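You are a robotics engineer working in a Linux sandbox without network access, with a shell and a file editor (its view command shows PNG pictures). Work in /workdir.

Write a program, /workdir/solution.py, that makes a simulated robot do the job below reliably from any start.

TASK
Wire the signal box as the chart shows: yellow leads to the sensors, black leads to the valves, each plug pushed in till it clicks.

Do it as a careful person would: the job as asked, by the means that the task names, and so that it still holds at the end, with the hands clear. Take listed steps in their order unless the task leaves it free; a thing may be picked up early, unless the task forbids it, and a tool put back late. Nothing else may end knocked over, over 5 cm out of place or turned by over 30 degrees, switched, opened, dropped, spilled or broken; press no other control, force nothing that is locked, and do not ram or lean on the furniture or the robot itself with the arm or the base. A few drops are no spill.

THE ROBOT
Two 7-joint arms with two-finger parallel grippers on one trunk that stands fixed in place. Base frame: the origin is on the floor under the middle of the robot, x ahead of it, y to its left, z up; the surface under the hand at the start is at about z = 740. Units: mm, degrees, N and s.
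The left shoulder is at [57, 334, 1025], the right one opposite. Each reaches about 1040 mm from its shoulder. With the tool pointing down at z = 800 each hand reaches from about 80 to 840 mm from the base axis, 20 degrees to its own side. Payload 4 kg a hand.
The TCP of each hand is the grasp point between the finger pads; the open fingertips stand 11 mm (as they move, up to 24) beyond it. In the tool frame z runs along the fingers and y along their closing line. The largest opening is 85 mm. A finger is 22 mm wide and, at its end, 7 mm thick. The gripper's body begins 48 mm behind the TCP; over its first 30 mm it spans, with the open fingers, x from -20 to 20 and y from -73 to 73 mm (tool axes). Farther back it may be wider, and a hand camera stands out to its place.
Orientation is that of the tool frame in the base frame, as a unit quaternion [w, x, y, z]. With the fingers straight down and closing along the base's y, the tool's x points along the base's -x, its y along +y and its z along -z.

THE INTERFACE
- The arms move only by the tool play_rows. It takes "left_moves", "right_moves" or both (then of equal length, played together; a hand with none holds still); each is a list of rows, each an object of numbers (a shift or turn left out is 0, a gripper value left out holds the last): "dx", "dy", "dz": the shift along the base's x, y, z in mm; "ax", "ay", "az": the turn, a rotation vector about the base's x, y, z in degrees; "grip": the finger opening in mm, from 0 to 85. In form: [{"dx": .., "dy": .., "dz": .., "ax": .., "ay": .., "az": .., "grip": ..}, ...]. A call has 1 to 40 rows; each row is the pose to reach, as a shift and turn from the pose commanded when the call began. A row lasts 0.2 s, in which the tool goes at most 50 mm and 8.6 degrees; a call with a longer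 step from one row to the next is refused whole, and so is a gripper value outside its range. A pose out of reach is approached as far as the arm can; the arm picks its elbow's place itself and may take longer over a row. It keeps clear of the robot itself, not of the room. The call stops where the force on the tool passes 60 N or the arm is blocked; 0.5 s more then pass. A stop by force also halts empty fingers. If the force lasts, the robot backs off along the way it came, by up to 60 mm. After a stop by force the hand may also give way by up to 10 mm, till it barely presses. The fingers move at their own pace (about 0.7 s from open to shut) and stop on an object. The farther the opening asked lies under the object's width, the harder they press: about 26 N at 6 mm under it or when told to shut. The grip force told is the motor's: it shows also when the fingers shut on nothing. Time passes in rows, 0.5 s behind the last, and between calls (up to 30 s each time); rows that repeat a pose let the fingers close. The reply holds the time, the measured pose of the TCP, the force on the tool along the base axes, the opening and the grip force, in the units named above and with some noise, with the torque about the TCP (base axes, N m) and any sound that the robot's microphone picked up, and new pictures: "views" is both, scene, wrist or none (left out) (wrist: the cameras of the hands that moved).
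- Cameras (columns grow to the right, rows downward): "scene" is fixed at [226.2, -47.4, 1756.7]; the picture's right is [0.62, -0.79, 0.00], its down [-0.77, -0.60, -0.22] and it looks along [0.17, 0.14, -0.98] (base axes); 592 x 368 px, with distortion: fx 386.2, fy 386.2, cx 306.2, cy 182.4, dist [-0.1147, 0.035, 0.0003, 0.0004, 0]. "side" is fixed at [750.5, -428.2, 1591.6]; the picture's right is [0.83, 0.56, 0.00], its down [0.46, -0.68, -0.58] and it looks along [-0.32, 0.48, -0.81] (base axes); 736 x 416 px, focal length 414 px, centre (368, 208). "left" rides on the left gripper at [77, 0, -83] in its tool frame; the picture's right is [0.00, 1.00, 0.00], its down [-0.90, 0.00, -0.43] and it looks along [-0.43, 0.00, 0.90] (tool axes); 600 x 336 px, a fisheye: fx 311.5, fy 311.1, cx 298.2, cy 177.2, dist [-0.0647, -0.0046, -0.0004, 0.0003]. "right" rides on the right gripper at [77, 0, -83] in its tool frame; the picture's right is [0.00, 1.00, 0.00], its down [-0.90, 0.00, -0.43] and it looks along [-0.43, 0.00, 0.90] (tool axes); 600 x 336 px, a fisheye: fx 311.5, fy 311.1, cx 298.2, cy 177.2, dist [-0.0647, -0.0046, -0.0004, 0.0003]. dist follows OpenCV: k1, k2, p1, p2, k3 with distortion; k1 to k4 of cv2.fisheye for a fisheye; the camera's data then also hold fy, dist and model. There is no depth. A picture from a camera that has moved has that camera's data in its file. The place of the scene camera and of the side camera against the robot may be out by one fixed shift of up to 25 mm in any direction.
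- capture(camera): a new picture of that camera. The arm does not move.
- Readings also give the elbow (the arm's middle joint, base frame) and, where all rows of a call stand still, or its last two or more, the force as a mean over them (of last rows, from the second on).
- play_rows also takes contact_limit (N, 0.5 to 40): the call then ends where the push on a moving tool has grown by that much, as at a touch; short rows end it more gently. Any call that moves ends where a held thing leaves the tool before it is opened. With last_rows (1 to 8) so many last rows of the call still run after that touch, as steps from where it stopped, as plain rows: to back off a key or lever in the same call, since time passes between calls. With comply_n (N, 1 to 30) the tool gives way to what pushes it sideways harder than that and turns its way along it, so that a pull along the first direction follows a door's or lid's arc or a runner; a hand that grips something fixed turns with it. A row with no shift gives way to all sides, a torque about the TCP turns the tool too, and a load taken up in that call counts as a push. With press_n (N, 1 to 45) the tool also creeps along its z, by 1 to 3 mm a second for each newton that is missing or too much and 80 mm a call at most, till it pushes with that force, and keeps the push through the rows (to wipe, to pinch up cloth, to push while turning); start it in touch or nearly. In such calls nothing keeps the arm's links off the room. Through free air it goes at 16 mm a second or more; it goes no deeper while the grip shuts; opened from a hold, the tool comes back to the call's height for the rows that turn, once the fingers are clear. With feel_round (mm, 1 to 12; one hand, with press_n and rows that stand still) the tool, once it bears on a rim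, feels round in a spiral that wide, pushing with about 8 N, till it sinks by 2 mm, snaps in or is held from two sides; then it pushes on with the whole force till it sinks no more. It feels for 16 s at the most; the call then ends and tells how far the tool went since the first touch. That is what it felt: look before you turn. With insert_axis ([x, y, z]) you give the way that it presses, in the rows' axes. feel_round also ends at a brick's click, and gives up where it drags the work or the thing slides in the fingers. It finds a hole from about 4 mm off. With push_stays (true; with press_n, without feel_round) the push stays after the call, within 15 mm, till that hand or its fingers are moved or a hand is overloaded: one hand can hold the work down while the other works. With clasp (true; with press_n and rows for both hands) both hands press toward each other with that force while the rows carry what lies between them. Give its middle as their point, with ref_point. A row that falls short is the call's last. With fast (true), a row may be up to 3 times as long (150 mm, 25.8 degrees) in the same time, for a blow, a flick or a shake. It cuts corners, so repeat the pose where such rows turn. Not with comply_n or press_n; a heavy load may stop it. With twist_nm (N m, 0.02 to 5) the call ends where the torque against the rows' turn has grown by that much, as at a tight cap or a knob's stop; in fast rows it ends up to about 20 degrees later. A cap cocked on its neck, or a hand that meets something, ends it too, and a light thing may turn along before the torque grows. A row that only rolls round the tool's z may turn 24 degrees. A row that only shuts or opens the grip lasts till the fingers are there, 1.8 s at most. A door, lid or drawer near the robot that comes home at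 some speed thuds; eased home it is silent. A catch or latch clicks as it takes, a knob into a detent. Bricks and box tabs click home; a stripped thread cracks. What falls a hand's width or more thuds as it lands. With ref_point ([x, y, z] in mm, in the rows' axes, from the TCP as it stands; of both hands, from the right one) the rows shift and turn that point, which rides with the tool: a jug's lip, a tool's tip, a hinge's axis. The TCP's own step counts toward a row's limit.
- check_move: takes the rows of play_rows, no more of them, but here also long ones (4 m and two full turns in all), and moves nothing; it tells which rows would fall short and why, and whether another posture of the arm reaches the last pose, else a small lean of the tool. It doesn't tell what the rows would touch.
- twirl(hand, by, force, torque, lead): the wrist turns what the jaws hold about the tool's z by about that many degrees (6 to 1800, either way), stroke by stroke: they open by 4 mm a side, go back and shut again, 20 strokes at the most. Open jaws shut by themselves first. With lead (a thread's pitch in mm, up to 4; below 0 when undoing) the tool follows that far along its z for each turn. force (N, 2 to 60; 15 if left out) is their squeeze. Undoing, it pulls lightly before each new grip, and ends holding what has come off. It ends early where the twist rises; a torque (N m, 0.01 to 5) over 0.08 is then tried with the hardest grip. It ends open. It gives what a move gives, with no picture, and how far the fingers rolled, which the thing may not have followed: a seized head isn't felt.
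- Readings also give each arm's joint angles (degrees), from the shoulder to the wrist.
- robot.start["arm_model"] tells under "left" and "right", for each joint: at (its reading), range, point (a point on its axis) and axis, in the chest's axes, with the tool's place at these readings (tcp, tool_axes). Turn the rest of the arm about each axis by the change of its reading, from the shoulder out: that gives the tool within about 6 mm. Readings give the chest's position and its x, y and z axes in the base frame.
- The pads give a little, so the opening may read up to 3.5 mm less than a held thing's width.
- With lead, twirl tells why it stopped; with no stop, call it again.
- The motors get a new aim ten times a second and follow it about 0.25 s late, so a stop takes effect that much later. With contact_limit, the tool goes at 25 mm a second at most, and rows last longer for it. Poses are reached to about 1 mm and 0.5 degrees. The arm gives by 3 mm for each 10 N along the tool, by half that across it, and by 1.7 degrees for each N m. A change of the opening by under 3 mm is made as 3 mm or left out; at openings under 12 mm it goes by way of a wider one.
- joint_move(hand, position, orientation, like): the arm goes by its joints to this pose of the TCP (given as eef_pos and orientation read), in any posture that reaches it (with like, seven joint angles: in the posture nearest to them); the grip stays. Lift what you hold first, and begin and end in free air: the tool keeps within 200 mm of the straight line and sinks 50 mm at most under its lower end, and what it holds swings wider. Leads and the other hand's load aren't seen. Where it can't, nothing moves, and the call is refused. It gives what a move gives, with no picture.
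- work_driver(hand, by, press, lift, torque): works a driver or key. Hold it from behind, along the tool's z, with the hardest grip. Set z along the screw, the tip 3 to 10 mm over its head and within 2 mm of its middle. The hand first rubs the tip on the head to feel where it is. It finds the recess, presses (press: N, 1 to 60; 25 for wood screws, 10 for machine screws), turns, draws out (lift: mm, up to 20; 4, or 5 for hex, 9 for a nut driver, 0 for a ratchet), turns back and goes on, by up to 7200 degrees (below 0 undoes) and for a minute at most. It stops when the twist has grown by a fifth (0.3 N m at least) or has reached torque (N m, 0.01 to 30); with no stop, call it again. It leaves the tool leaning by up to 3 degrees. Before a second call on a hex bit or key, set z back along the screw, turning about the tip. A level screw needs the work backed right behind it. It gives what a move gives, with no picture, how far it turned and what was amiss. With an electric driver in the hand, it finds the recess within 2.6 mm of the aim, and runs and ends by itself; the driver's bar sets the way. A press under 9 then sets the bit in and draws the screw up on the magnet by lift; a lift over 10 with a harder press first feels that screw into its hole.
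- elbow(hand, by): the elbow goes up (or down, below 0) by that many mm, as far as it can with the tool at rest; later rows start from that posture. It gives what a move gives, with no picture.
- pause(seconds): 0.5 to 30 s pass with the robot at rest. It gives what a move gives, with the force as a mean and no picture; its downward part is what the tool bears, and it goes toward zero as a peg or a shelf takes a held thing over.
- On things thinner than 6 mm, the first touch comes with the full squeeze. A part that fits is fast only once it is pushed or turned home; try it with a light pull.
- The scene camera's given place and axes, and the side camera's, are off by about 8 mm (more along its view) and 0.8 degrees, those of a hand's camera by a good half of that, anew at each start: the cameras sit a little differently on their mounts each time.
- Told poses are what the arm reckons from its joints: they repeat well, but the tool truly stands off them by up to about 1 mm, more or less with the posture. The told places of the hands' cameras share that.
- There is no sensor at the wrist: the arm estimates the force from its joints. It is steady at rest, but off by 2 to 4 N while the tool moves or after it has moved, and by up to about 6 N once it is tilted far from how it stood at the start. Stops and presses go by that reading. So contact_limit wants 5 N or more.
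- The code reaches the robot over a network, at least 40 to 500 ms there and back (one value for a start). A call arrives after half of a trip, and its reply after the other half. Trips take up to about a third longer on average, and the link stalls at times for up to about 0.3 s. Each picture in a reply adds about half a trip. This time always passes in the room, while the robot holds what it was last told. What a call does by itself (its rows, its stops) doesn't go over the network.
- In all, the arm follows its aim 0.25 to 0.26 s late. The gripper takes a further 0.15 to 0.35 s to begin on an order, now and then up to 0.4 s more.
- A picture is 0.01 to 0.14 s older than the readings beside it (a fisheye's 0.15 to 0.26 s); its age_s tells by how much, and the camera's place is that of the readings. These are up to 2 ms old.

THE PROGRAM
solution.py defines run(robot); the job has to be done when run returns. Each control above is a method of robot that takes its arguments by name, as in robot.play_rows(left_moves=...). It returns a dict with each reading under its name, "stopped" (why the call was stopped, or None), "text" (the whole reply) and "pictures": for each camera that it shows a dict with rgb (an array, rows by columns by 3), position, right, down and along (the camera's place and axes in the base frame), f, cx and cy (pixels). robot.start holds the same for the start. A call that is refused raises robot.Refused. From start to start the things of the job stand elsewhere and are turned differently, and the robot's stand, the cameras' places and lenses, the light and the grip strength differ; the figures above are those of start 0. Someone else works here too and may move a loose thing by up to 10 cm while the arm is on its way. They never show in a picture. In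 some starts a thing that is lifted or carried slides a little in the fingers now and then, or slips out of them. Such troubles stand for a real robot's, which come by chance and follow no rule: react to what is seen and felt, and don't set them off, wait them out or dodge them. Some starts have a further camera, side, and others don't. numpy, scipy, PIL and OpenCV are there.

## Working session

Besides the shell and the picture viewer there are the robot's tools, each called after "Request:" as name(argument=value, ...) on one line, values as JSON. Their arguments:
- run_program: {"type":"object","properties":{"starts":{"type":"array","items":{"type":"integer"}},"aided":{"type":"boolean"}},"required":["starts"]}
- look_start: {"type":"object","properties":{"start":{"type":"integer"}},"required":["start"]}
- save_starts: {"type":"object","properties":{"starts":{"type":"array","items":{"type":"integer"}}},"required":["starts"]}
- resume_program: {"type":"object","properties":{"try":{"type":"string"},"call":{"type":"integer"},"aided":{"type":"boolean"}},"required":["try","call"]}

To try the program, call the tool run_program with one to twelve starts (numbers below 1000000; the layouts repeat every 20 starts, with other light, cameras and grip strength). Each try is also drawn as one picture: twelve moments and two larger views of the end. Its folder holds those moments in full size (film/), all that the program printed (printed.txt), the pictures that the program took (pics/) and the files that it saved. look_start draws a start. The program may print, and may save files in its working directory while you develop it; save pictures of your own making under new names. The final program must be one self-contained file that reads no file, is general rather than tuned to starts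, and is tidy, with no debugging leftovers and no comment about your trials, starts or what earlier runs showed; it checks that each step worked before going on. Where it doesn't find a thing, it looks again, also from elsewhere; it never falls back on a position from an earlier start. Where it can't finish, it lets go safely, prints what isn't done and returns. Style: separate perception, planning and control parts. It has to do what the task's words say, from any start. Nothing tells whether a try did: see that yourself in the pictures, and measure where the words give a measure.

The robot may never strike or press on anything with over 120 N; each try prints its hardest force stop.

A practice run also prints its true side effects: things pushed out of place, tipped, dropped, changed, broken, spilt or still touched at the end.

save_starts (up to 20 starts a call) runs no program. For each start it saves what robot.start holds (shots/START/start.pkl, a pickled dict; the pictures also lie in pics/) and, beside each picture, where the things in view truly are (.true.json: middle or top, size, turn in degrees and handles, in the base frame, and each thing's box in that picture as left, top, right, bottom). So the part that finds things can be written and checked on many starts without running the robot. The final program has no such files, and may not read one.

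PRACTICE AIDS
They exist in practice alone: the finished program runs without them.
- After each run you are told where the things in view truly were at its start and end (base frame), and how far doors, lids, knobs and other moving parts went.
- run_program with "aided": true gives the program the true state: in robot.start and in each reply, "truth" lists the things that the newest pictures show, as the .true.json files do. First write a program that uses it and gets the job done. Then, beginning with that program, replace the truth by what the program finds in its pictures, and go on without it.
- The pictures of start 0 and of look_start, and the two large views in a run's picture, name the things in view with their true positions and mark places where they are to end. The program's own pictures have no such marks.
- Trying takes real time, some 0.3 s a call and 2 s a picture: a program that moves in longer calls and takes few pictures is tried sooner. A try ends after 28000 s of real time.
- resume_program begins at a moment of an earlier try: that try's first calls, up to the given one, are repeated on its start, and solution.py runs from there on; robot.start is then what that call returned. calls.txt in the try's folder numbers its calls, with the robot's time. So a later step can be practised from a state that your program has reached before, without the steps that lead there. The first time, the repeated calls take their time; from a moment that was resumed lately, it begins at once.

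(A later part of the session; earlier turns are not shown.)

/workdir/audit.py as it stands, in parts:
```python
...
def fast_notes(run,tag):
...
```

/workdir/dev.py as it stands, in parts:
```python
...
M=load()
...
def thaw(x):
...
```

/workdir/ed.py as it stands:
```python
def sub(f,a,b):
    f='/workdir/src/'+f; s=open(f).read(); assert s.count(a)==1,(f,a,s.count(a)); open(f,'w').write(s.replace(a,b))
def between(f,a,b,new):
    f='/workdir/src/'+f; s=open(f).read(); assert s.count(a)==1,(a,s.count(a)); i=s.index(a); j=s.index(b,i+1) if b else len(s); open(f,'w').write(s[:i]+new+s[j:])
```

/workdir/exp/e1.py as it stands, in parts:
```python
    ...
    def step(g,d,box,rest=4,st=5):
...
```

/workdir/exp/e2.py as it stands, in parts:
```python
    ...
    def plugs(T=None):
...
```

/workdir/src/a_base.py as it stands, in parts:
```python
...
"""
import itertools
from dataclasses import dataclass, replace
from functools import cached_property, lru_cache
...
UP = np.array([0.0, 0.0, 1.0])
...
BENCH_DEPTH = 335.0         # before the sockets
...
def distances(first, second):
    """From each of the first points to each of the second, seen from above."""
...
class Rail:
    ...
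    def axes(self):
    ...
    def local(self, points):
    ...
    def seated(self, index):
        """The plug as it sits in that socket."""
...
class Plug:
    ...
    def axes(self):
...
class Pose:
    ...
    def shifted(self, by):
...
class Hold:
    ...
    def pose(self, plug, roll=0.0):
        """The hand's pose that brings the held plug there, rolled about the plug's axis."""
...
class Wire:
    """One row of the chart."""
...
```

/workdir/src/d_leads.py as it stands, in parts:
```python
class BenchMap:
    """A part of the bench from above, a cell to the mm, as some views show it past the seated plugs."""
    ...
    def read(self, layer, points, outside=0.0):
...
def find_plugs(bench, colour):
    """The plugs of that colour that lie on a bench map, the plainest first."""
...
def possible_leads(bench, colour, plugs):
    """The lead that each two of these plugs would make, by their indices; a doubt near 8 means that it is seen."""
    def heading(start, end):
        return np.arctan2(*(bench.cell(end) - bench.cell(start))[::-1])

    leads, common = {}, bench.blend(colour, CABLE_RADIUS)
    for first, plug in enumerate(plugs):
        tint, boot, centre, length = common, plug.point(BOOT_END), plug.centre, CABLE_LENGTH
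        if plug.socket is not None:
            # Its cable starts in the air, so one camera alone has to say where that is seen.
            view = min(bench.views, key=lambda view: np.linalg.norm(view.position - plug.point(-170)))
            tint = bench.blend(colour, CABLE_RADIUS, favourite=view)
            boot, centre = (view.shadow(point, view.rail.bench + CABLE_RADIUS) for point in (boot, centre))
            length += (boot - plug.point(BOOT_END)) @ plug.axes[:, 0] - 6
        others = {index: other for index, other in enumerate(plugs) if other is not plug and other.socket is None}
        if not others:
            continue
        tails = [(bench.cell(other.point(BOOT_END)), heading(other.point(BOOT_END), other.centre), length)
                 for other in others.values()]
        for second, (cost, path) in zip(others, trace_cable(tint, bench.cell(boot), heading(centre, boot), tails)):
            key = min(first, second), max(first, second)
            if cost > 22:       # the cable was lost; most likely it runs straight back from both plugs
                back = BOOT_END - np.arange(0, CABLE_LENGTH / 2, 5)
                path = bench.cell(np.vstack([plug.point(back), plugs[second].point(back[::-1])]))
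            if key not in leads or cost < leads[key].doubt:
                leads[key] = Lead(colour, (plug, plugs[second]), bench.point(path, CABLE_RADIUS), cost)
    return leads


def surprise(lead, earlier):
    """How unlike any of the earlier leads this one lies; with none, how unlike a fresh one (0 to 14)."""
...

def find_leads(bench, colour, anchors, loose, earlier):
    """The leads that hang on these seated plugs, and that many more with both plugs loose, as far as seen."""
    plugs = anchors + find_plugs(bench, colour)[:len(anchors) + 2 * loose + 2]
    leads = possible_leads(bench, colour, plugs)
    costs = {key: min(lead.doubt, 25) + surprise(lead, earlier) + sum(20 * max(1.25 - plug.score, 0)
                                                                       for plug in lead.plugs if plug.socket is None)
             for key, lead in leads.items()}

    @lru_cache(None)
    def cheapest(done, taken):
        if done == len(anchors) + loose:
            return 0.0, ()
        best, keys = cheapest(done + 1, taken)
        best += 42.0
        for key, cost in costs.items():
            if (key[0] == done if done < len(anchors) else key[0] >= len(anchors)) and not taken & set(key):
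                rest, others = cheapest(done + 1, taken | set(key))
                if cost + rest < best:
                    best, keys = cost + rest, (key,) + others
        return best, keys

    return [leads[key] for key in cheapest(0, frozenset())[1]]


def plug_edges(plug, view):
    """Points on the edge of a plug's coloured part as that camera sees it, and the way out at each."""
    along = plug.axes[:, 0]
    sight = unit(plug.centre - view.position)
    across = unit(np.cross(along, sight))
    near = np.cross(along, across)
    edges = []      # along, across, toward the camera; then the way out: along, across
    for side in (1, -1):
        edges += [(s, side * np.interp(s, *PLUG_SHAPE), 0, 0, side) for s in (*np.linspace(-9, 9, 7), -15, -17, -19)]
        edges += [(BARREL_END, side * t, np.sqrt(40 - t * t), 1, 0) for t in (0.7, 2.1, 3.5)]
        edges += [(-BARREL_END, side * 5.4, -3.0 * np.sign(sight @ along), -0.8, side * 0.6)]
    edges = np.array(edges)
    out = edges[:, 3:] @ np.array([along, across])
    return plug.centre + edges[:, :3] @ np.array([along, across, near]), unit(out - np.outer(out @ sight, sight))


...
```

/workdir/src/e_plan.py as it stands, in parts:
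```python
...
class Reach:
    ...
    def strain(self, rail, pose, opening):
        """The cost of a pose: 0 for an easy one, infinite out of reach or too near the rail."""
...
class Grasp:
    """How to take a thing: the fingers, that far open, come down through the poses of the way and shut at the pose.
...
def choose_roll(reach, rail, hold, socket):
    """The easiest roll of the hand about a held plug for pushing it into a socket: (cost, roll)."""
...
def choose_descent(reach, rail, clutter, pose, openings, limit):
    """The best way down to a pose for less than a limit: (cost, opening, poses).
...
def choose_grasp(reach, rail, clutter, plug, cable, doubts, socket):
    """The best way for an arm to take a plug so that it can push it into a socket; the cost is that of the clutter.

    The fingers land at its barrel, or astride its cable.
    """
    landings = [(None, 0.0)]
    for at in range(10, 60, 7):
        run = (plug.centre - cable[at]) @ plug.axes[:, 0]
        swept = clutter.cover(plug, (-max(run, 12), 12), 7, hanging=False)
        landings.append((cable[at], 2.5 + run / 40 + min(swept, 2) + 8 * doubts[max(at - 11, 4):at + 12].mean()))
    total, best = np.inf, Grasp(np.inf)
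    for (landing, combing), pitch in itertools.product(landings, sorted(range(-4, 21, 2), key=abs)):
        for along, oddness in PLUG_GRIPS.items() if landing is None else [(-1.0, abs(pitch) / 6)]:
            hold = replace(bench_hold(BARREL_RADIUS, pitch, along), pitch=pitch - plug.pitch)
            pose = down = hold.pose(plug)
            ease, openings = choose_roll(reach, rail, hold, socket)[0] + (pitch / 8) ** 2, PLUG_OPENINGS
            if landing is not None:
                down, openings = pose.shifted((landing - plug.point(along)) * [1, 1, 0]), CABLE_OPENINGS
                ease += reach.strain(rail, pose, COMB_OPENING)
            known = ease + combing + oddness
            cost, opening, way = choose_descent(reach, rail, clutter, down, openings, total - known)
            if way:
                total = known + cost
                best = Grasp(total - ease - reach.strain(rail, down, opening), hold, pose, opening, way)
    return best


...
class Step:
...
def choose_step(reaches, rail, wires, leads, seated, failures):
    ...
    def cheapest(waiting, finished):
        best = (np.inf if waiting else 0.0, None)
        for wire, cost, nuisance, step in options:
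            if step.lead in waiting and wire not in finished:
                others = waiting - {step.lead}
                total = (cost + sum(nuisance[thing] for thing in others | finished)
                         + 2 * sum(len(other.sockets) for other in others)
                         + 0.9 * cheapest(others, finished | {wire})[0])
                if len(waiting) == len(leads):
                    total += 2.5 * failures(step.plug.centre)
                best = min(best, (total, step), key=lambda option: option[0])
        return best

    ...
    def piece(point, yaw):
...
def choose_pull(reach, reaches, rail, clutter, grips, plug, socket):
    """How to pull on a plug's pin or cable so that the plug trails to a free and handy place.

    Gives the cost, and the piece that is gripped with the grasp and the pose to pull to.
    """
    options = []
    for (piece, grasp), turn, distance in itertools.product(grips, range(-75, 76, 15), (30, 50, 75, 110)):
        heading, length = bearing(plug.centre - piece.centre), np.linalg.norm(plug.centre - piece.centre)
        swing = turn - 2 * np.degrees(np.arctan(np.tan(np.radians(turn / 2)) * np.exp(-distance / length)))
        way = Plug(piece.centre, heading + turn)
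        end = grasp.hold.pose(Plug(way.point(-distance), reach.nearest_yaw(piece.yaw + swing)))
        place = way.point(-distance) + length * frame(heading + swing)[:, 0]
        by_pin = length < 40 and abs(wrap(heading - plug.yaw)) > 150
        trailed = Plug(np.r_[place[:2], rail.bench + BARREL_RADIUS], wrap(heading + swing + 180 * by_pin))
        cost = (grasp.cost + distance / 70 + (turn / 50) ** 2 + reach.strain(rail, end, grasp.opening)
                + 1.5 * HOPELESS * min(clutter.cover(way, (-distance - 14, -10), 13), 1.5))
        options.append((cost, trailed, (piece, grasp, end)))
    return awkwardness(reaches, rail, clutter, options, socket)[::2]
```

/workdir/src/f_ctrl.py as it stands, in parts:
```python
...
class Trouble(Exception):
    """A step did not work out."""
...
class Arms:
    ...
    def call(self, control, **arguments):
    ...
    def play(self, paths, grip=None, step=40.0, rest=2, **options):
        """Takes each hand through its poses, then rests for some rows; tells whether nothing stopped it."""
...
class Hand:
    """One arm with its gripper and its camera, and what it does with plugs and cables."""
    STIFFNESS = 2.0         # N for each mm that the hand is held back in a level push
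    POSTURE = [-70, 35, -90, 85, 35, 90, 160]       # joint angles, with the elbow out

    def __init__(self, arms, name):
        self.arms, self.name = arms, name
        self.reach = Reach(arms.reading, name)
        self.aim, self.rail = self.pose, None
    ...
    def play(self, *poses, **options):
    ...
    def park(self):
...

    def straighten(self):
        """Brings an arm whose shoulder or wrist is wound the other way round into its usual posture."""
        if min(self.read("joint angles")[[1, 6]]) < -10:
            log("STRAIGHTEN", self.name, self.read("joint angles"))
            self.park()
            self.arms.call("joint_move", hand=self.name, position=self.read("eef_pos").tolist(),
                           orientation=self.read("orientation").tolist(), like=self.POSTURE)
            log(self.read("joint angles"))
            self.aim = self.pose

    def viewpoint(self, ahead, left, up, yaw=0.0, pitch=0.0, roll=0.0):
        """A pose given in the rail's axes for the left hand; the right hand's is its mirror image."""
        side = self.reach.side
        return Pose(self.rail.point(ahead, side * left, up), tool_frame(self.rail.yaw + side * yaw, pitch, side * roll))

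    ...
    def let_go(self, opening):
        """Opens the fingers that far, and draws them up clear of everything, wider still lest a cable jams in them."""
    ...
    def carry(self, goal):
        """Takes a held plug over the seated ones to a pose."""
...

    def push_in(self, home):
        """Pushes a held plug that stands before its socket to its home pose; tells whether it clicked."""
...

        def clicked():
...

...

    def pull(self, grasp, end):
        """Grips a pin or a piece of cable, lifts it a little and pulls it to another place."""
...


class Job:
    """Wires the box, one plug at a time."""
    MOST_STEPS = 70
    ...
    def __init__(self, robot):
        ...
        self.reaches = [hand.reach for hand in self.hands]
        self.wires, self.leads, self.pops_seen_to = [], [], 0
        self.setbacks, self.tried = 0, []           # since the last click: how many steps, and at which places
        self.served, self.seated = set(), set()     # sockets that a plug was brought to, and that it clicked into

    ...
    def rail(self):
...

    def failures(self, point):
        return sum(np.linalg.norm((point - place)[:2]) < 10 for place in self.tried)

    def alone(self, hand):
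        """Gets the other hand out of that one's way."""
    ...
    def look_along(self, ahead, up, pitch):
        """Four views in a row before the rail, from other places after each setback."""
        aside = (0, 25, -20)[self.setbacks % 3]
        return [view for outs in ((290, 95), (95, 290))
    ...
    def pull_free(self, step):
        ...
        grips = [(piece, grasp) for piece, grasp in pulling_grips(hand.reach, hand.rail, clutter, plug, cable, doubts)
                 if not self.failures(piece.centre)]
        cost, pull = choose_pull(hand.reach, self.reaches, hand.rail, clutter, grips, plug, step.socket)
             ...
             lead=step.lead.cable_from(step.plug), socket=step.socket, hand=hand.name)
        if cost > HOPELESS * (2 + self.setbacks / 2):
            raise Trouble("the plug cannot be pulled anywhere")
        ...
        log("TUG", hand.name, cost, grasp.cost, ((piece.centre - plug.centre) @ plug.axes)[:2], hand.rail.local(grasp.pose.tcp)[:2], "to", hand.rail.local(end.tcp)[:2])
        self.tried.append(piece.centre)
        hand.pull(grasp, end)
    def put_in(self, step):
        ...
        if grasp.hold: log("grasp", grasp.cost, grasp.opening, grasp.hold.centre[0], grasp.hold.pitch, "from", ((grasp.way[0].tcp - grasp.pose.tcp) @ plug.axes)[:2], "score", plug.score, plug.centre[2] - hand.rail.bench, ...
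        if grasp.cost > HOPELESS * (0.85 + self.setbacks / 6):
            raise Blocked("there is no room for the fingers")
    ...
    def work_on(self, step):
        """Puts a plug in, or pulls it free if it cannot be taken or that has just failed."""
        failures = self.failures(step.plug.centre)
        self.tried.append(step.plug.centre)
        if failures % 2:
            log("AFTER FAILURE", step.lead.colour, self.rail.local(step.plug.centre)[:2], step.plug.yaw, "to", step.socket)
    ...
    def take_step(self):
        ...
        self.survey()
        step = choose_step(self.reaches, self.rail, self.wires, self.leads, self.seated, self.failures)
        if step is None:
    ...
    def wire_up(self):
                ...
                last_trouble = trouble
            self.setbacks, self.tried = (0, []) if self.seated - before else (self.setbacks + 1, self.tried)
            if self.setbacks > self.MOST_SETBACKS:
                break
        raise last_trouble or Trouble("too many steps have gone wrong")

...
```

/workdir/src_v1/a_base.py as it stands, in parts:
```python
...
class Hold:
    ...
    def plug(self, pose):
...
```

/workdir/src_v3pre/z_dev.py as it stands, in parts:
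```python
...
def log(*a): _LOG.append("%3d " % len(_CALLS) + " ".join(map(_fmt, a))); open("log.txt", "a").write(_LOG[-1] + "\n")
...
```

View /workdir/tmp/a.png

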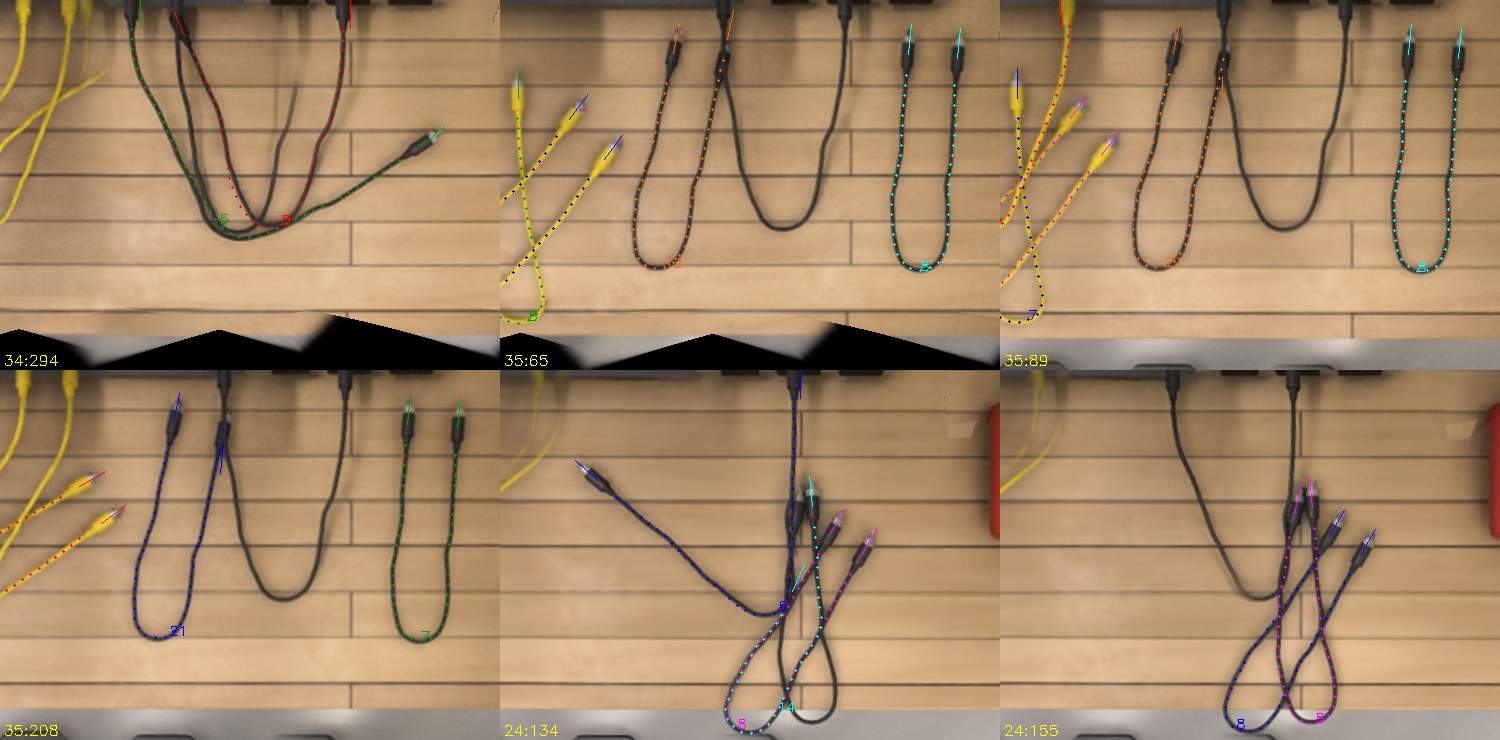

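```bash
cd /workdir && rm -rf src_v3pre && cp -r src src_v3 && python - <<'E'
from ed import *
between('d_leads.py','def find_leads(','def plug_edges(','''def find_leads(bench, colour, anchors, loose, earlier):
    """The leads that hang on these seated plugs, and that many more with both plugs loose, as far as seen."""
    def faintness(lead, plain):
        return sum(20 * max(plain - plug.score, 0) for plug in lead.plugs if plug.socket is None)

    @lru_cache(None)
    def overlap(first, second):
        return max((distances(first.cable, second.cable).min(1) < 3.5).sum() - 12, 0) / 2

    leads = possible_leads(bench, colour, anchors + find_plugs(bench, colour)[:len(anchors) + 2 * loose + 2])
    gains = {lead: 42 - min(lead.doubt, 25) - surprise(lead, earlier) - faintness(lead, 1.25) for lead in leads}
    choices = [()]
    for lead in leads:
        choices += [choice + (lead,) for choice in choices
                    if not any(plug in other.plugs for plug in lead.plugs for other in choice)
                    and (lead.sockets or sum(not other.sockets for other in choice) < loose)]
    best = max(choices, key=lambda choice: sum(map(gains.get, choice))
               - sum(itertools.starmap(overlap, itertools.combinations(choice, 2))))
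    return [replace(lead, doubt=min(lead.doubt, 25) + faintness(lead, 1.05)
                    + sum(overlap(lead, other) for other in best if other is not lead) / 2) for lead in best]


''')
sub('d_leads.py','"""The lead that each two of these plugs would make, by their indices; a doubt near 8 means that it is seen."""','"""The lead that each two of these plugs would make; a doubt near 8 means that it is seen."""')
sub('d_leads.py','''CABLE_RADIUS), cost)
    return leads
''','''CABLE_RADIUS), cost)
    return list(leads.values())
''')
sub('e_plan.py','+ 2 * sum(len(other.sockets) for other in others)','+ 5 * sum(len(other.sockets) for other in others)')
sub('e_plan.py','total += 2.5 * failures(step.plug.centre)','total += 2.5 * failures(step.plug.centre) + 0.4 * max(step.lead.doubt - 11, 0)')
sub('e_plan.py','''            cost, opening, way = choose_descent(reach, rail, clutter, down, openings, total - known)
            if way:
                total = known + cost
                best = Grasp(total - ease - reach.strain(rail, down, opening), hold, pose, opening, way)
''','''            if known < total:
                cost, opening, way = choose_descent(reach, rail, clutter, down, openings, total - known)
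                if way:
                    total = known + cost
                    best = Grasp(total - ease - reach.strain(rail, down, opening), hold, pose, opening, way)
''')
sub('e_plan.py','''        options.append((cost, trailed, (piece, grasp, end)))
''','''        if rail.local(end.tcp)[0] > 35 - BENCH_DEPTH:
            options.append((cost, trailed, (piece, grasp, end)))
''')
between('f_ctrl.py','    def straighten(','    def viewpoint(','''    def straighten(self):
        """Brings an arm whose shoulder or wrist is wound the other way round into its usual posture, if it can."""
        angles = self.read("joint angles")
        if angles[1] < -10 or angles[6] < -110:
            log("STRAIGHTEN", self.name, angles)
            self.park()
            with contextlib.suppress(Trouble):
                self.arms.call("joint_move", hand=self.name, position=self.read("eef_pos").tolist(),
                               orientation=self.read("orientation").tolist(), like=self.POSTURE)
            log(self.read("joint angles"))
            self.aim = self.pose

''')
sub('a_base.py','import itertools\n','import contextlib\nimport itertools\n')
sub('f_ctrl.py','''    STIFFNESS = 2.0         # N for each mm that the hand is held back in a level push
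''','''    GIVE = np.array([0.5, 0.12, 0.25])      # mm that the hand yields to each N, in the rail's axes
    SAG = 0.09                              # mm that a held pin sinks for each N of a level push
''')
between('f_ctrl.py','    def push_in(','    def pull(','''    def press(self, home, offset):
        """Aims a held plug that far off its home pose, in the rail's axes; gives the force on the hand in them."""
        if not self.play(home.shifted(self.rail.axes @ offset), step=2.5) or self.opening < 11:
            raise Trouble("the plug has left the fingers")
        return self.read("mean force") @ self.rail.axes

    def push_in(self, home):
        """Pushes a held plug that stands before its socket to its home pose; tells whether it clicked.

        The hand follows the hole's side forces, so that the plug does not cant. If the pin misses the hole,
        it tries higher and lower.
        """
        ahead, since = self.rail.axes[:, 0], len(self.arms.heard)

        def clicked():
            return self.arms.heard.rfind("snap", since) > self.arms.heard.rfind("pop", since)

        def short():
            return (home.tcp - self.pose.tcp) @ ahead

        for entry in (0, 2.5, -2.5, 5, -5):
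            idle = self.press(home, (-13, 0, entry))
            offset, wanted, wiggles = np.array([-3.0, 0, entry + 0.4]), 19.0, [1.3, -2.6, 3.9, -5.2]
            force = self.press(home, offset) - idle
            while not clicked() and offset[0] < 18 and short() > -6:
                missing = wanted + force[0]
                if missing > 3:
                    offset += self.GIVE * [min(missing, 14), *force[1:]] + UP * self.SAG * missing * (force[0] < -4)
                elif wiggles and short() < 6.5:      # the pin jams in the hole
                    offset, wanted = offset + UP * wiggles.pop(0), wanted + 0.8
                else:
                    break
                force = self.press(home, offset) - idle
            log("push", entry, "offset", offset, "short", short(), "force", force, 4 - len(wiggles), self.arms.heard[since:])
            if clicked():
                self.play(self.aim.shifted(ahead * ((self.pose.tcp - self.aim.tcp) @ ahead)), step=2.5, rest=1)
                return True
            canted = short() < 4.5
            self.press(home, (-20, *offset[1:]))
            if canted:
                break
        return False

    def plug_in(self, hold, socket, rest):
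        """Pushes the plug that was just taken into a socket; if it will not click, lays it where rest() says."""
        home = hold.pose(self.rail.seated(socket), choose_roll(self.reach, self.rail, hold, socket)[1])
        try:
            self.carry(home.shifted(-22 * self.rail.axes[:, 0]))
            if not self.push_in(home):
                laid = hold.pose(rest())
                self.carry(laid.shifted(24 * UP))
                self.play(laid, step=3, contact_limit=6)
                raise Trouble("the plug does not click")
        finally:
            self.let_go(22)

''')
sub('f_ctrl.py','''class Job:
''','''class Setbacks:
    """The steps since the last click: how many, which plugs they were for, and where they pulled."""

    def __init__(self):
        self.count, self.plugs, self.pulls = 0, [], []

    def failures(self, point):
        return sum(np.linalg.norm((point - plug.centre)[:2]) < 10 for plug in self.plugs)

    def pulled(self, point):
        return any(np.linalg.norm((point - piece.centre)[:2]) < 10 for piece in self.pulls)


class Job:
''')
sub('f_ctrl.py','''        self.wires, self.leads, self.pops_seen_to = [], [], 0
        self.setbacks, self.tried = 0, []           # since the last click: how many steps, and at which places
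''','''        self.wires, self.leads, self.setbacks, self.pops_seen_to = [], [], Setbacks(), 0
''')
between('f_ctrl.py','    def failures(self, point):\n        return sum(np.linalg.norm((point - place)','    def alone(','')
sub('f_ctrl.py','[self.setbacks % 3]','[self.setbacks.count % 3]')
sub('f_ctrl.py','if not self.failures(piece.centre)]','if not self.setbacks.pulled(piece.centre)]')
sub('f_ctrl.py','(2 + self.setbacks / 2)','(2 + self.setbacks.count / 2)')
sub('f_ctrl.py','self.tried.append(piece.centre)','self.setbacks.pulls.append(piece)')
sub('f_ctrl.py','(0.85 + self.setbacks / 6)','(0.85 + self.setbacks.count / 6)')
sub('f_ctrl.py','''        failures = self.failures(step.plug.centre)
        self.tried.append(step.plug.centre)
''','''        failures = self.setbacks.failures(step.plug.centre)
        self.setbacks.plugs.append(step.plug)
''')
sub('f_ctrl.py','self.seated, self.failures)','self.seated, self.setbacks.failures)')
sub('f_ctrl.py','''            self.setbacks, self.tried = (0, []) if self.seated - before else (self.setbacks + 1, self.tried)
            if self.setbacks > self.MOST_SETBACKS:
                break
''','''            self.setbacks.count += 1
            if self.seated - before:
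                self.setbacks = Setbacks()
            elif self.setbacks.count > self.MOST_SETBACKS:
                break
''')
E
cat > t22.py <<'E'
# replay surveys with the present find_leads and report changes
from dev import *
from audit import fast_notes
import time
W=[M.Wire('yellow',s) for s in((0,5),(1,7),(2,4),(3,6))]+[M.Wire('black',s) for s in((9,11),(10,12),(8,13))]
for a in sys.argv[1:]:
    r,cs=a.split(':'); c0,c1=map(int,cs.split('-')); prev=[]
    for n in fast_notes(r,'survey'):
        old=thaw(n['leads'])
        if c0<=n['call']<=c1:
            V=thaw(n['views']); rail=V[0].rail; S=n['seated']; t0=time.time(); out=[]
            for c in M.COLOURS:
                taken=[S&set(w.sockets) for w in W if w.colour==c]
                if all(len(t)==2 for t in taken): continue
                L=M.find_leads(M.BenchMap(V,S),c,[rail.seated(*t) for t in taken if len(t)==1],taken.count(set()),[l for l in prev if l.colour==c])
                key=lambda l:sorted(tuple(rail.local(p.centre)[:2].round().astype(int).tolist()) for p in l.plugs)
                out+=['%s%.0f%s'%(c[0],l.doubt,'' if key(l) in [key(o) for o in old] else ' NEW%s'%key(l)) for l in L]
            print(r[-2:],n['call'],len(V),len(old),*out,'%.1fs'%(time.time()-t0))
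        prev=old
E
python t22.py 015_start33:20-310 015_start24:130-180 015_start34:290-300 015_start27:400-520 2>&1 | tail -40
```

```text
33 27 8 7 y8 y7 y7 NEW[(-133, 229), (-107, 187)] y8 b8 b12 b7 8.1s
33 49 8 7 y8 y8 y7 y7 b12 b8 b8 6.6s
33 71 8 6 y8 y7 y8 b12 b8 b8 4.7s
33 93 8 6 y9 y8 y9 b8 b8 b11 6.1s
33 115 8 5 y8 y10 b8 b8 b12 5.3s
33 135 4 5 y11 y8 b8 b12 b9 5.5s
33 155 4 5 y8 y8 b17 NEW[(-17, -190), (-13, -78)] b8 b8 5.5s
33 161 4 5 y7 y8 b23 b15 b7 5.2s
33 178 4 5 y8 y7 b15 b11 b8 4.5s
33 205 8 4 y7 y8 b16 b9 5.0s
33 221 4 4 y7 y7 b11 b8 4.4s
33 240 4 4 y8 y7 b7 b8 3.7s
33 269 4 3 y8 y8 b12 2.8s
33 289 4 3 y7 y8 b9 3.2s
33 308 4 3 y9 y8 b14 2.7s
24 134 8 5 y7 y7 b6 b24 NEW[(-211, -242), (-175, -311)] b9 NEW[(-155, -279), (-126, -262)] 4.9s
24 155 8 4 y7 y7 b8 b10 5.6s
24 176 8 4 y7 y8 b8 b7 4.9s
34 294 4 2 b10 b5 2.0s
27 405 4 2 y8 y7 2.0s
27 425 4 1 y8 1.4s
27 446 8 1 y8 1.7s
27 466 4 1 y10 2.0s
27 485 4 1 y8 2.0s
27 504 4 1 y7 1.9s
27 520 4 1 y8 1.5s
```

```bash
cd /workdir && wc -l src/*.py && cat build.sh && cat src/d_leads.py
```

```text
  215 src/a_base.py
  211 src/b_view.py
   89 src/c_chart.py
  341 src/d_leads.py
  350 src/e_plan.py
  500 src/f_ctrl.py
   36 src/z_dev.py
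 1742 total
cd /workdir && cat src/[a-y]_*.py src/z_dev.py > solution.py && python -c "import solution"
class BenchMap:
    """A part of the bench from above, a cell to the mm, as some views show it past the seated plugs."""
    STRIDE = 8      # cells between those whose pixels are worked out in full

    def __init__(self, views, seated, about=None, radius=None):
        self.views, self.rail = views, views[0].rail
        self.seated = np.vstack([np.empty((0, 4)), *(self.rail.seated(socket).balls for socket in seated)])
        self.corner, self.shape = np.array([0.0, 520.0]), (420, 1040)
        if about is not None:
            self.corner, self.shape = self.rail.local(about)[:2].round() + radius, (2 * radius, 2 * radius)

    def cell(self, points):
        return self.corner - self.rail.local(points)[..., :2]

    def point(self, cells, height, rail=None):
        return (rail or self.rail).point(*np.moveaxis(self.corner - cells, -1, 0), height - SOCKET_HEIGHT)

    def read(self, layer, points, outside=0.0):
        return ndimage.map_coordinates(layer, np.moveaxis(self.cell(points), -1, 0), order=1, cval=outside)

    def lookup(self, view, height):
        """For each cell at that height: its pixel, how finely it is seen, and whether bench lies behind it."""
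        rows, columns = self.shape
        cells = np.mgrid[:rows + self.STRIDE:self.STRIDE, :columns + self.STRIDE:self.STRIDE]
        plane = self.point(np.moveaxis(cells, 0, -1), height, view.rail)
        rays = view.position - plane
        behind = view.rail.local(view.shadow(plane, view.rail.bench))[..., 0]
        coarse = np.dstack([view.project(plane), 200 * rays[..., 2] / (rays ** 2).sum(-1), behind])
        fine = cv2.warpAffine(coarse.astype(np.float32), self.STRIDE * np.eye(2, 3), (columns, rows))
        return fine[..., :2].copy(), fine[..., 2], fine[..., 3] < -2

    def blend(self, tint, height, favourite=None):
        """That tint at that height, each cell from the views that see it best; NaN where none does."""
        total, weights = 0.0, np.float32(1e-12)
        for view in self.views:
            pixels, fineness, on_bench = self.lookup(view, height)
            weight = cv2.remap(view.sharp * view.beside(self.seated), pixels, None, cv2.INTER_LINEAR) * fineness ** 8
            weight *= 1e3 if view is favourite else 1
            total = total + weight * on_bench * cv2.remap(view.tints[tint], pixels, None, cv2.INTER_LINEAR)
            weights = weights + weight
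        return np.where(weights > 1e-6, total / weights, np.float32(np.nan))


class Clutter:
    """How high the things on a bench map stand, but for one plug and its cable.

    A place in the air counts as taken if it has a lead's colour in every view that can see it,
    and a place on the bench also if no view shows it.
    """
    LOW = 15.0

    def __init__(self, bench, plug, cable):
        self.bench = bench
        own = np.vstack([plug.balls, np.c_[cable, np.full(len(cable), CABLE_RADIUS + 0.4)]])
        layers = [np.dstack([np.maximum(view.tints[colour], view.tints["metal"]) for colour in COLOURS]
                            + [view.clear * view.beside(own)]) for view in bench.views]
        shown = sum(cv2.remap(view.clear, bench.lookup(view, 0.0)[0], None, cv2.INTER_LINEAR) for view in bench.views)
        self.maps = np.array([CABLE_RADIUS * (shown < 0.5)] * 2, np.float32)
        for height in np.arange(CABLE_RADIUS, SOCKET_HEIGHT + 3, 3.0):
            least, witnesses = np.ones(bench.shape + (2,), np.float32), 0
            for view, layer in zip(bench.views, layers):
                pixels, _, on_bench = bench.lookup(view, height)
                seen = cv2.remap(layer, pixels, None, cv2.INTER_LINEAR)
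                usable = on_bench & (seen[..., 2] > 0.5)
                least[usable] = np.minimum(least, seen[..., :2])[usable]
                witnesses = witnesses + usable
            self.maps[:1 + (height < self.LOW), (least.max(-1) > 0.6) & (witnesses > (height > CABLE_RADIUS))] = height
        for cell, radius in zip(bench.cell(bench.seated[:, :3]).round().astype(int), bench.seated[:, 3]):
            for layer in self.maps:
                cv2.circle(layer, cell[::-1].tolist(), round(radius + 1), SOCKET_HEIGHT + radius + 6, -1)

    def heights(self, points, hanging=True):
        """Over the bench at these points, with or without the cables that hang in the air."""
        return self.bench.read(self.maps[0 if hanging else 1], points, outside=CABLE_RADIUS)

    def cover(self, place, ahead, aside, hanging=True):
        """How much of a box round a place is taken, as lengths of cable across it."""
        cells = place.point(*np.mgrid[ahead[0]:ahead[1]:2.0, -aside:aside + 1:2.0].reshape(2, -1))
        return (self.heights(cells, hanging) > 1).sum() / (2.2 * aside)


@lru_cache(None)
def plug_patterns(yaw):
    """Weights that answer to a plug of that heading on a bench map: on its colour, and on metal."""
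    rows, columns = np.mgrid[-34:35, -34:35]
    ahead, left, _ = np.moveaxis(np.dstack([-rows, -columns, 0 * rows]) @ frame(yaw), -1, 0)

    def zone(rear, front, inner, outer):
        inside = (np.clip(np.minimum(ahead - rear, front - ahead) + 0.5, 0, 1)
                  * np.clip(np.minimum(abs(left) - inner, outer - abs(left)) + 0.5, 0, 1))
        return (inside / inside.sum()).astype(np.float32)

    return np.array([0.3 * zone(-10, 10, -1, 3) + 0.6 * zone(-10, 10, 3, 6) + 0.35 * zone(-22, -12, -1, 2.5)
                     + 0.1 * zone(-33, -22, -1, 2) - 0.4 * zone(-11, 14, 8.5, 12) - 0.25 * zone(-28, -15, 6, 9)
                     - 0.25 * zone(14, 20, -1, 6) - 0.35 * zone(20, 30, -1, 6),
                     0.5 * zone(13, 19, -1, 4) - 0.5 * zone(5, 25, 11, 15)])


def find_plugs(bench, colour):
    """The plugs of that colour that lie on a bench map, the plainest first."""
    layers = np.nan_to_num([bench.blend(tint, BARREL_RADIUS) for tint in (colour, "metal")])
    blobs = cv2.blur(layers[0], (9, 9)) - 0.6 * cv2.blur(layers[0], (35, 35))
    cells = np.argwhere(blobs > max(0.25, np.partition(blobs.ravel(), -5000)[-5000]))
    yaws = np.arange(-180, 180, 6)
    patterns = np.array([plug_patterns(yaw) for yaw in yaws])
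    margin = patterns.shape[-1] // 2
    windows = np.lib.stride_tricks.sliding_window_view(np.pad(layers, ((0, 0),) + ((margin, margin),) * 2),
                                                       patterns.shape[1:])[0]
    answers = np.vstack([np.tensordot(windows[tuple(part.T)], patterns, ((1, 2, 3),) * 2)
                         for part in np.array_split(cells, 10)])
    scores, plugs, spine = answers.max(1), [], np.arange(-15, 16, 3)
    for index in np.argsort(-scores)[:(scores > 0.75).sum()]:
        plug = Plug(bench.point(cells[index], BARREL_RADIUS), yaws[answers[index].argmax()] + bench.rail.yaw,
                    score=scores[index])
        on_bench = bench.rail.local(plug.centre)[0] > -BENCH_DEPTH
        if on_bench and all(distances(plug.point(spine), other.point(spine)).min() > 8 for other in plugs):
            plugs.append(plug)
    return plugs


def trace_cable(tint, start, heading, tails):
    """Follows a cable from a cell of a map for its whole length.

    tails holds (cell, heading into the plug, length of cable) for the plugs that it may end in.
    Gives for each the cost of the best smooth path to it, and that path.
    """
    step, kept = 5.0, 2000
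    miss = np.where(np.isnan(tint), 0.4, 1 - np.clip(cv2.GaussianBlur(np.nan_to_num(tint), (0, 0), 1.1) / 0.6, 0, 1))
    turns = np.radians([-28, -18, -10, -4, 0, 4, 10, 18, 28])
    bend = 1.2 * np.abs(turns) + 3 * turns ** 2
    places, angles, costs = np.array([start]), np.array([heading]), np.zeros(1)
    history, ends = [], [(np.inf, 0, 0)] * len(tails)
    for count in range(1, int((max(length for _, _, length in tails) + 50) / step)):
        parents = np.repeat(np.arange(len(costs)), len(turns))
        angles = (angles[:, None] + turns).ravel()
        stride = step * np.c_[np.cos(angles), np.sin(angles)]
        places = places[parents] + stride
        costs = (costs[:, None] + bend).ravel()
        for probe in (places, places - stride / 2):
            costs += 0.5 * ndimage.map_coordinates(miss, probe.T, order=1, cval=1.0)
        order = np.argsort(costs)[:4 * kept]
        state = (places[order] / 1.5).round() @ [1e6, 1e3] + (np.degrees(angles[order]) % 360 / 8).round()
        order = order[np.sort(np.unique(state, return_index=True)[1])[:kept]]
        places, angles, costs = places[order], angles[order], costs[order]
        history.append((places, parents[order]))
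        for index, (cell, into, length) in enumerate(tails):
            slack = abs(count * step - length)
            if slack <= 50:
                total = (costs + 0.3 * np.linalg.norm(places - cell, axis=1) + 4 * (1 - np.cos(angles - into))
                         + 0.2 * max(slack - 6, 0))
                ends[index] = min(ends[index], (total.min(), count, total.argmin()))
    results = []
    for cost, count, node in ends:
        path = []
        for places, parents in reversed(history[:count]):
            path.append(places[node])
            node = parents[node]
        results.append((cost, np.array([start] + path[::-1])))
    return results


def possible_leads(bench, colour, plugs):
    """The lead that each two of these plugs would make; a doubt near 8 means that it is seen."""
    def heading(start, end):
        return np.arctan2(*(bench.cell(end) - bench.cell(start))[::-1])

    leads, common = {}, bench.blend(colour, CABLE_RADIUS)
    for first, plug in enumerate(plugs):
        tint, boot, centre, length = common, plug.point(BOOT_END), plug.centre, CABLE_LENGTH
        if plug.socket is not None:
            # Its cable starts in the air, so one camera alone has to say where that is seen.
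            view = min(bench.views, key=lambda view: np.linalg.norm(view.position - plug.point(-170)))
            tint = bench.blend(colour, CABLE_RADIUS, favourite=view)
            boot, centre = (view.shadow(point, view.rail.bench + CABLE_RADIUS) for point in (boot, centre))
            length += (boot - plug.point(BOOT_END)) @ plug.axes[:, 0] - 6
        others = {index: other for index, other in enumerate(plugs) if other is not plug and other.socket is None}
        if not others:
            continue
        tails = [(bench.cell(other.point(BOOT_END)), heading(other.point(BOOT_END), other.centre), length)
                 for other in others.values()]
        for second, (cost, path) in zip(others, trace_cable(tint, bench.cell(boot), heading(centre, boot), tails)):
            key = min(first, second), max(first, second)
            if cost > 22:       # the cable was lost; most likely it runs straight back from both plugs
                back = BOOT_END - np.arange(0, CABLE_LENGTH / 2, 5)
                path = bench.cell(np.vstack([plug.point(back), plugs[second].point(back[::-1])]))
            if key not in leads or cost < leads[key].doubt:
                leads[key] = Lead(colour, (plug, plugs[second]), bench.point(path, CABLE_RADIUS), cost)
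    return list(leads.values())


def surprise(lead, earlier):
    """How unlike any of the earlier leads this one lies; with none, how unlike a fresh one (0 to 14)."""
    if not earlier:
        first, second = lead.plugs
        return min(abs(np.linalg.norm(first.centre - second.centre) - 50) / 10 + abs(wrap(first.yaw - second.yaw)) / 20, 4)
    moved = np.array([[np.linalg.norm((new.centre - old.centre)[:2]) for new, old in zip(lead.plugs, plugs)]
                      for other in earlier for plugs in (other.plugs, other.plugs[::-1])])
    return (3 * np.minimum(moved / 10, 1) + 4 * np.minimum(moved / 80, 1)).sum(1).min()


def find_leads(bench, colour, anchors, loose, earlier):
    """The leads that hang on these seated plugs, and that many more with both plugs loose, as far as seen."""
    def faintness(lead, plain):
        return sum(20 * max(plain - plug.score, 0) for plug in lead.plugs if plug.socket is None)

    @lru_cache(None)
    def overlap(first, second):
        return max((distances(first.cable, second.cable).min(1) < 3.5).sum() - 12, 0) / 2

    leads = possible_leads(bench, colour, anchors + find_plugs(bench, colour)[:len(anchors) + 2 * loose + 2])
    gains = {lead: 42 - min(lead.doubt, 25) - surprise(lead, earlier) - faintness(lead, 1.25) for lead in leads}
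    choices = [()]
    for lead in leads:
        choices += [choice + (lead,) for choice in choices
                    if not any(plug in other.plugs for plug in lead.plugs for other in choice)
                    and (lead.sockets or sum(not other.sockets for other in choice) < loose)]
    best = max(choices, key=lambda choice: sum(map(gains.get, choice))
               - sum(itertools.starmap(overlap, itertools.combinations(choice, 2))))
    return [replace(lead, doubt=min(lead.doubt, 25) + faintness(lead, 1.05)
                    + sum(overlap(lead, other) for other in best if other is not lead) / 2) for lead in best]


def plug_edges(plug, view):
    """Points on the edge of a plug's coloured part as that camera sees it, and the way out at each."""
    along = plug.axes[:, 0]
    sight = unit(plug.centre - view.position)
    across = unit(np.cross(along, sight))
    near = np.cross(along, across)
    edges = []      # along, across, toward the camera; then the way out: along, across
    for side in (1, -1):
        edges += [(s, side * np.interp(s, *PLUG_SHAPE), 0, 0, side) for s in (*np.linspace(-9, 9, 7), -15, -17, -19)]
        edges += [(BARREL_END, side * t, np.sqrt(40 - t * t), 1, 0) for t in (0.7, 2.1, 3.5)]
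        edges += [(-BARREL_END, side * 5.4, -3.0 * np.sign(sight @ along), -0.8, side * 0.6)]
    edges = np.array(edges)
    out = edges[:, 3:] @ np.array([along, across])
    return plug.centre + edges[:, :3] @ np.array([along, across, near]), unit(out - np.outer(out @ sight, sight))


def edge_contrast(views, colour, plug):
    """How well the views show a plug's outline at that place (up to 1)."""
    contrasts = []
    for view in views:
        points, out = plug_edges(plug, view)
        contrasts.append(np.subtract(*view.sample(view.tints[colour], np.array([points - 1.2 * out, points + 1.2 * out]))))
    return np.mean(contrasts)


def settle_plug(views, colour, plug, propped):
    """Moves a plug onto the nearest edges in close views, taken one after the other.

    It lies flat on the bench unless it is propped up on something. Gives it as it lay in the last view,
    scored by its edge contrast, and how far it rolled from view to view.
    """
    roll = 0.0
    for search in (3.0, 3.0, 2.0, 1.2)[not propped:]:
        steps = np.arange(-search, search + 0.01, 0.1)[:, None]
        slopes, offsets, weights = [], [], []
        for age, view in enumerate(reversed(views)):
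            then = replace(plug, centre=plug.point(0.0, -age * roll))
            points, out = plug_edges(then, view)
            drop = np.subtract(*(view.sample(view.shades[colour], points + (steps + gap)[..., None] * out)
                                 for gap in (-0.6, 0.6)))
            drop *= np.exp(-(steps / search) ** 2 / 4)
            crest = np.maximum(drop - 0.7 * drop.max(0), 0) + 1e-9
            offsets.append((crest * steps).sum(0) / crest.sum(0))
            weights.append(np.clip(drop.max(0) / 0.4, 0, 1) ** 2)
            way, lever = out @ plug.axes, np.radians((points - then.centre) @ plug.axes[:, 0])
            slopes.append(np.c_[way, lever[:, None] * way[:, 1:], -age * way[:, 1], np.ones(len(way))])
        slopes, offsets, weights = np.vstack(slopes), np.hstack(offsets), np.hstack(weights)
        # The unknowns: the shift along the plug's axes, its yaw, pitch and roll, and how far the edges are blurred out.
        usual = np.array([0, 0, views[0].rail.bench + BARREL_RADIUS - plug.centre[2], 0, -plug.pitch, -roll, 0])
        stiffness = 0.7 / np.array([10, 10, 6, 20, 20, 0.03, 0.5] if propped else [10, 10, 0.6, 20, 0.1, 0.3, 0.5])
        change = optimize.least_squares(lambda x: np.r_[weights * (slopes @ x - offsets), stiffness * (x - usual)],
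                                        np.zeros(7), loss="cauchy", f_scale=0.4).x
        plug = Plug(plug.point(*change[:3]), plug.yaw + change[3], plug.pitch + change[4])
        roll += change[5]
    score = np.mean([edge_contrast([view], colour, replace(plug, centre=plug.point(0.0, -age * roll)))
                     for age, view in enumerate(reversed(views))])
    return replace(plug, score=score), abs(roll)


def fit_plug(views, colour, guess):
    """The best that settle_plug makes of some places round a guess; it counts as flat unless it is plainly not."""
    def merit(fit):
        return fit[0].score - 0.05 * fit[1]

    flat = max((settle_plug(views, colour, Plug(guess.point(ahead), guess.yaw + turn), False)
                for ahead in (0, -4, 4) for turn in (0, -12, 12, -24, 24)), key=merit)
    propped = max((settle_plug(views, colour, Plug(flat[0].point(0.0, 0.0, up), flat[0].yaw, pitch), True)
                   for up, pitch in ((0, 0), (3, -14), (3, 14), (6, 0), (7, -22), (7, 22))), key=merit)
    # The end of the barrel is hard to see from behind, which makes plugs seem to dip.
    plug = replace(propped[0], pitch=propped[0].pitch + 2.5)
    plain = abs(plug.pitch) > 4 and plug.centre[2] > views[0].rail.bench + 8 and merit(propped) > merit(flat) - 0.01
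    return (plug, propped[1]) if plain else flat


def find_again(bench, colour, plug):
    """A plug as close views show it, or None if it does not lie still and plain near where it was seen."""
    def change(found):
        return np.linalg.norm((found.centre - plug.centre)[:2]) + 0.25 * abs(wrap(found.yaw - plug.yaw))

    near = [found for found in find_plugs(bench, colour) if change(found) < 22]
    if not near:
        return None
    found, roll = fit_plug(bench.views, colour, min(near, key=lambda found: change(found) - 20 * found.score))
    return found if found.score > 0.45 and roll < 0.8 else None


def follow_cable(bench, colour, cable, plug):
    """The first stretch of a cable, a point to the mm, moved to where close views now show it.

    Also gives for each point a doubt (0 to 1) whether the cable is there, and without another one beside it.
    """
    stations = np.arange(0, 200.0)
    lengths = np.r_[0, np.linalg.norm(np.diff(cable, axis=0), axis=1).cumsum()]
    path = np.transpose([np.interp(stations, lengths, values) for values in cable.T])
    path += np.outer(1 - stations / 200, plug.point(BOOT_END) - path[0]) * [1, 1, 0]
    path[:, 2] = bench.rail.bench + np.interp(stations, (0, 45), (BARREL_RADIUS, CABLE_RADIUS))
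    sideways = np.cross(UP, unit(ndimage.gaussian_filter1d(np.gradient(path, axis=0), 4, axis=0)))
    shifts = np.arange(-4, 4.1, 0.25)
    tint = np.nan_to_num(bench.blend(colour, CABLE_RADIUS + 1))
    seen = ndimage.gaussian_filter(bench.read(tint, path[:, None] + shifts[:, None] * sideways[:, None]), (5, 5))
    best = ndimage.gaussian_filter1d(shifts[(seen - 0.006 * shifts ** 2).argmax(1)], 3)
    path += best[:, None] * sideways
    across, widths = path[:, None] + np.arange(-5.5, 6)[:, None] * sideways[:, None], np.full(len(path), np.inf)
    for view in bench.views:
        width = np.minimum(view.sample(view.tints[colour], across) / 0.7, 1).sum(1)
        widths = np.minimum(widths, np.where(view.sample(view.clear, across).min(1) > 0.5, width, np.inf))
    return path, np.interp(widths, (1.3, 3.3, 6, 8.5), (1, 0, 0, 1))


def seating(views, colour, socket):
    """How far the plug in a socket stands out from home, or None if there is none. Its cable may pull it askew."""
    def contrast(view, gap, yaw, pitch):
        centre = view.rail.socket(socket) - (COLLAR_END + gap) * frame(view.rail.yaw + yaw, pitch)[:, 0]
        return edge_contrast([view], colour, Plug(centre, view.rail.yaw + yaw, pitch))

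    nearest = sorted(views, key=lambda view: np.linalg.norm(view.position - view.rail.socket(socket)))[:2]
    best, gap = max((np.mean([contrast(view, gap, yaw, pitch) for view in nearest]), gap)
                    for gap, yaw, pitch in itertools.product(range(-1, 10), range(-6, 7, 3), (-4, 0, 4)))
    return gap if best > 0.32 else None
```

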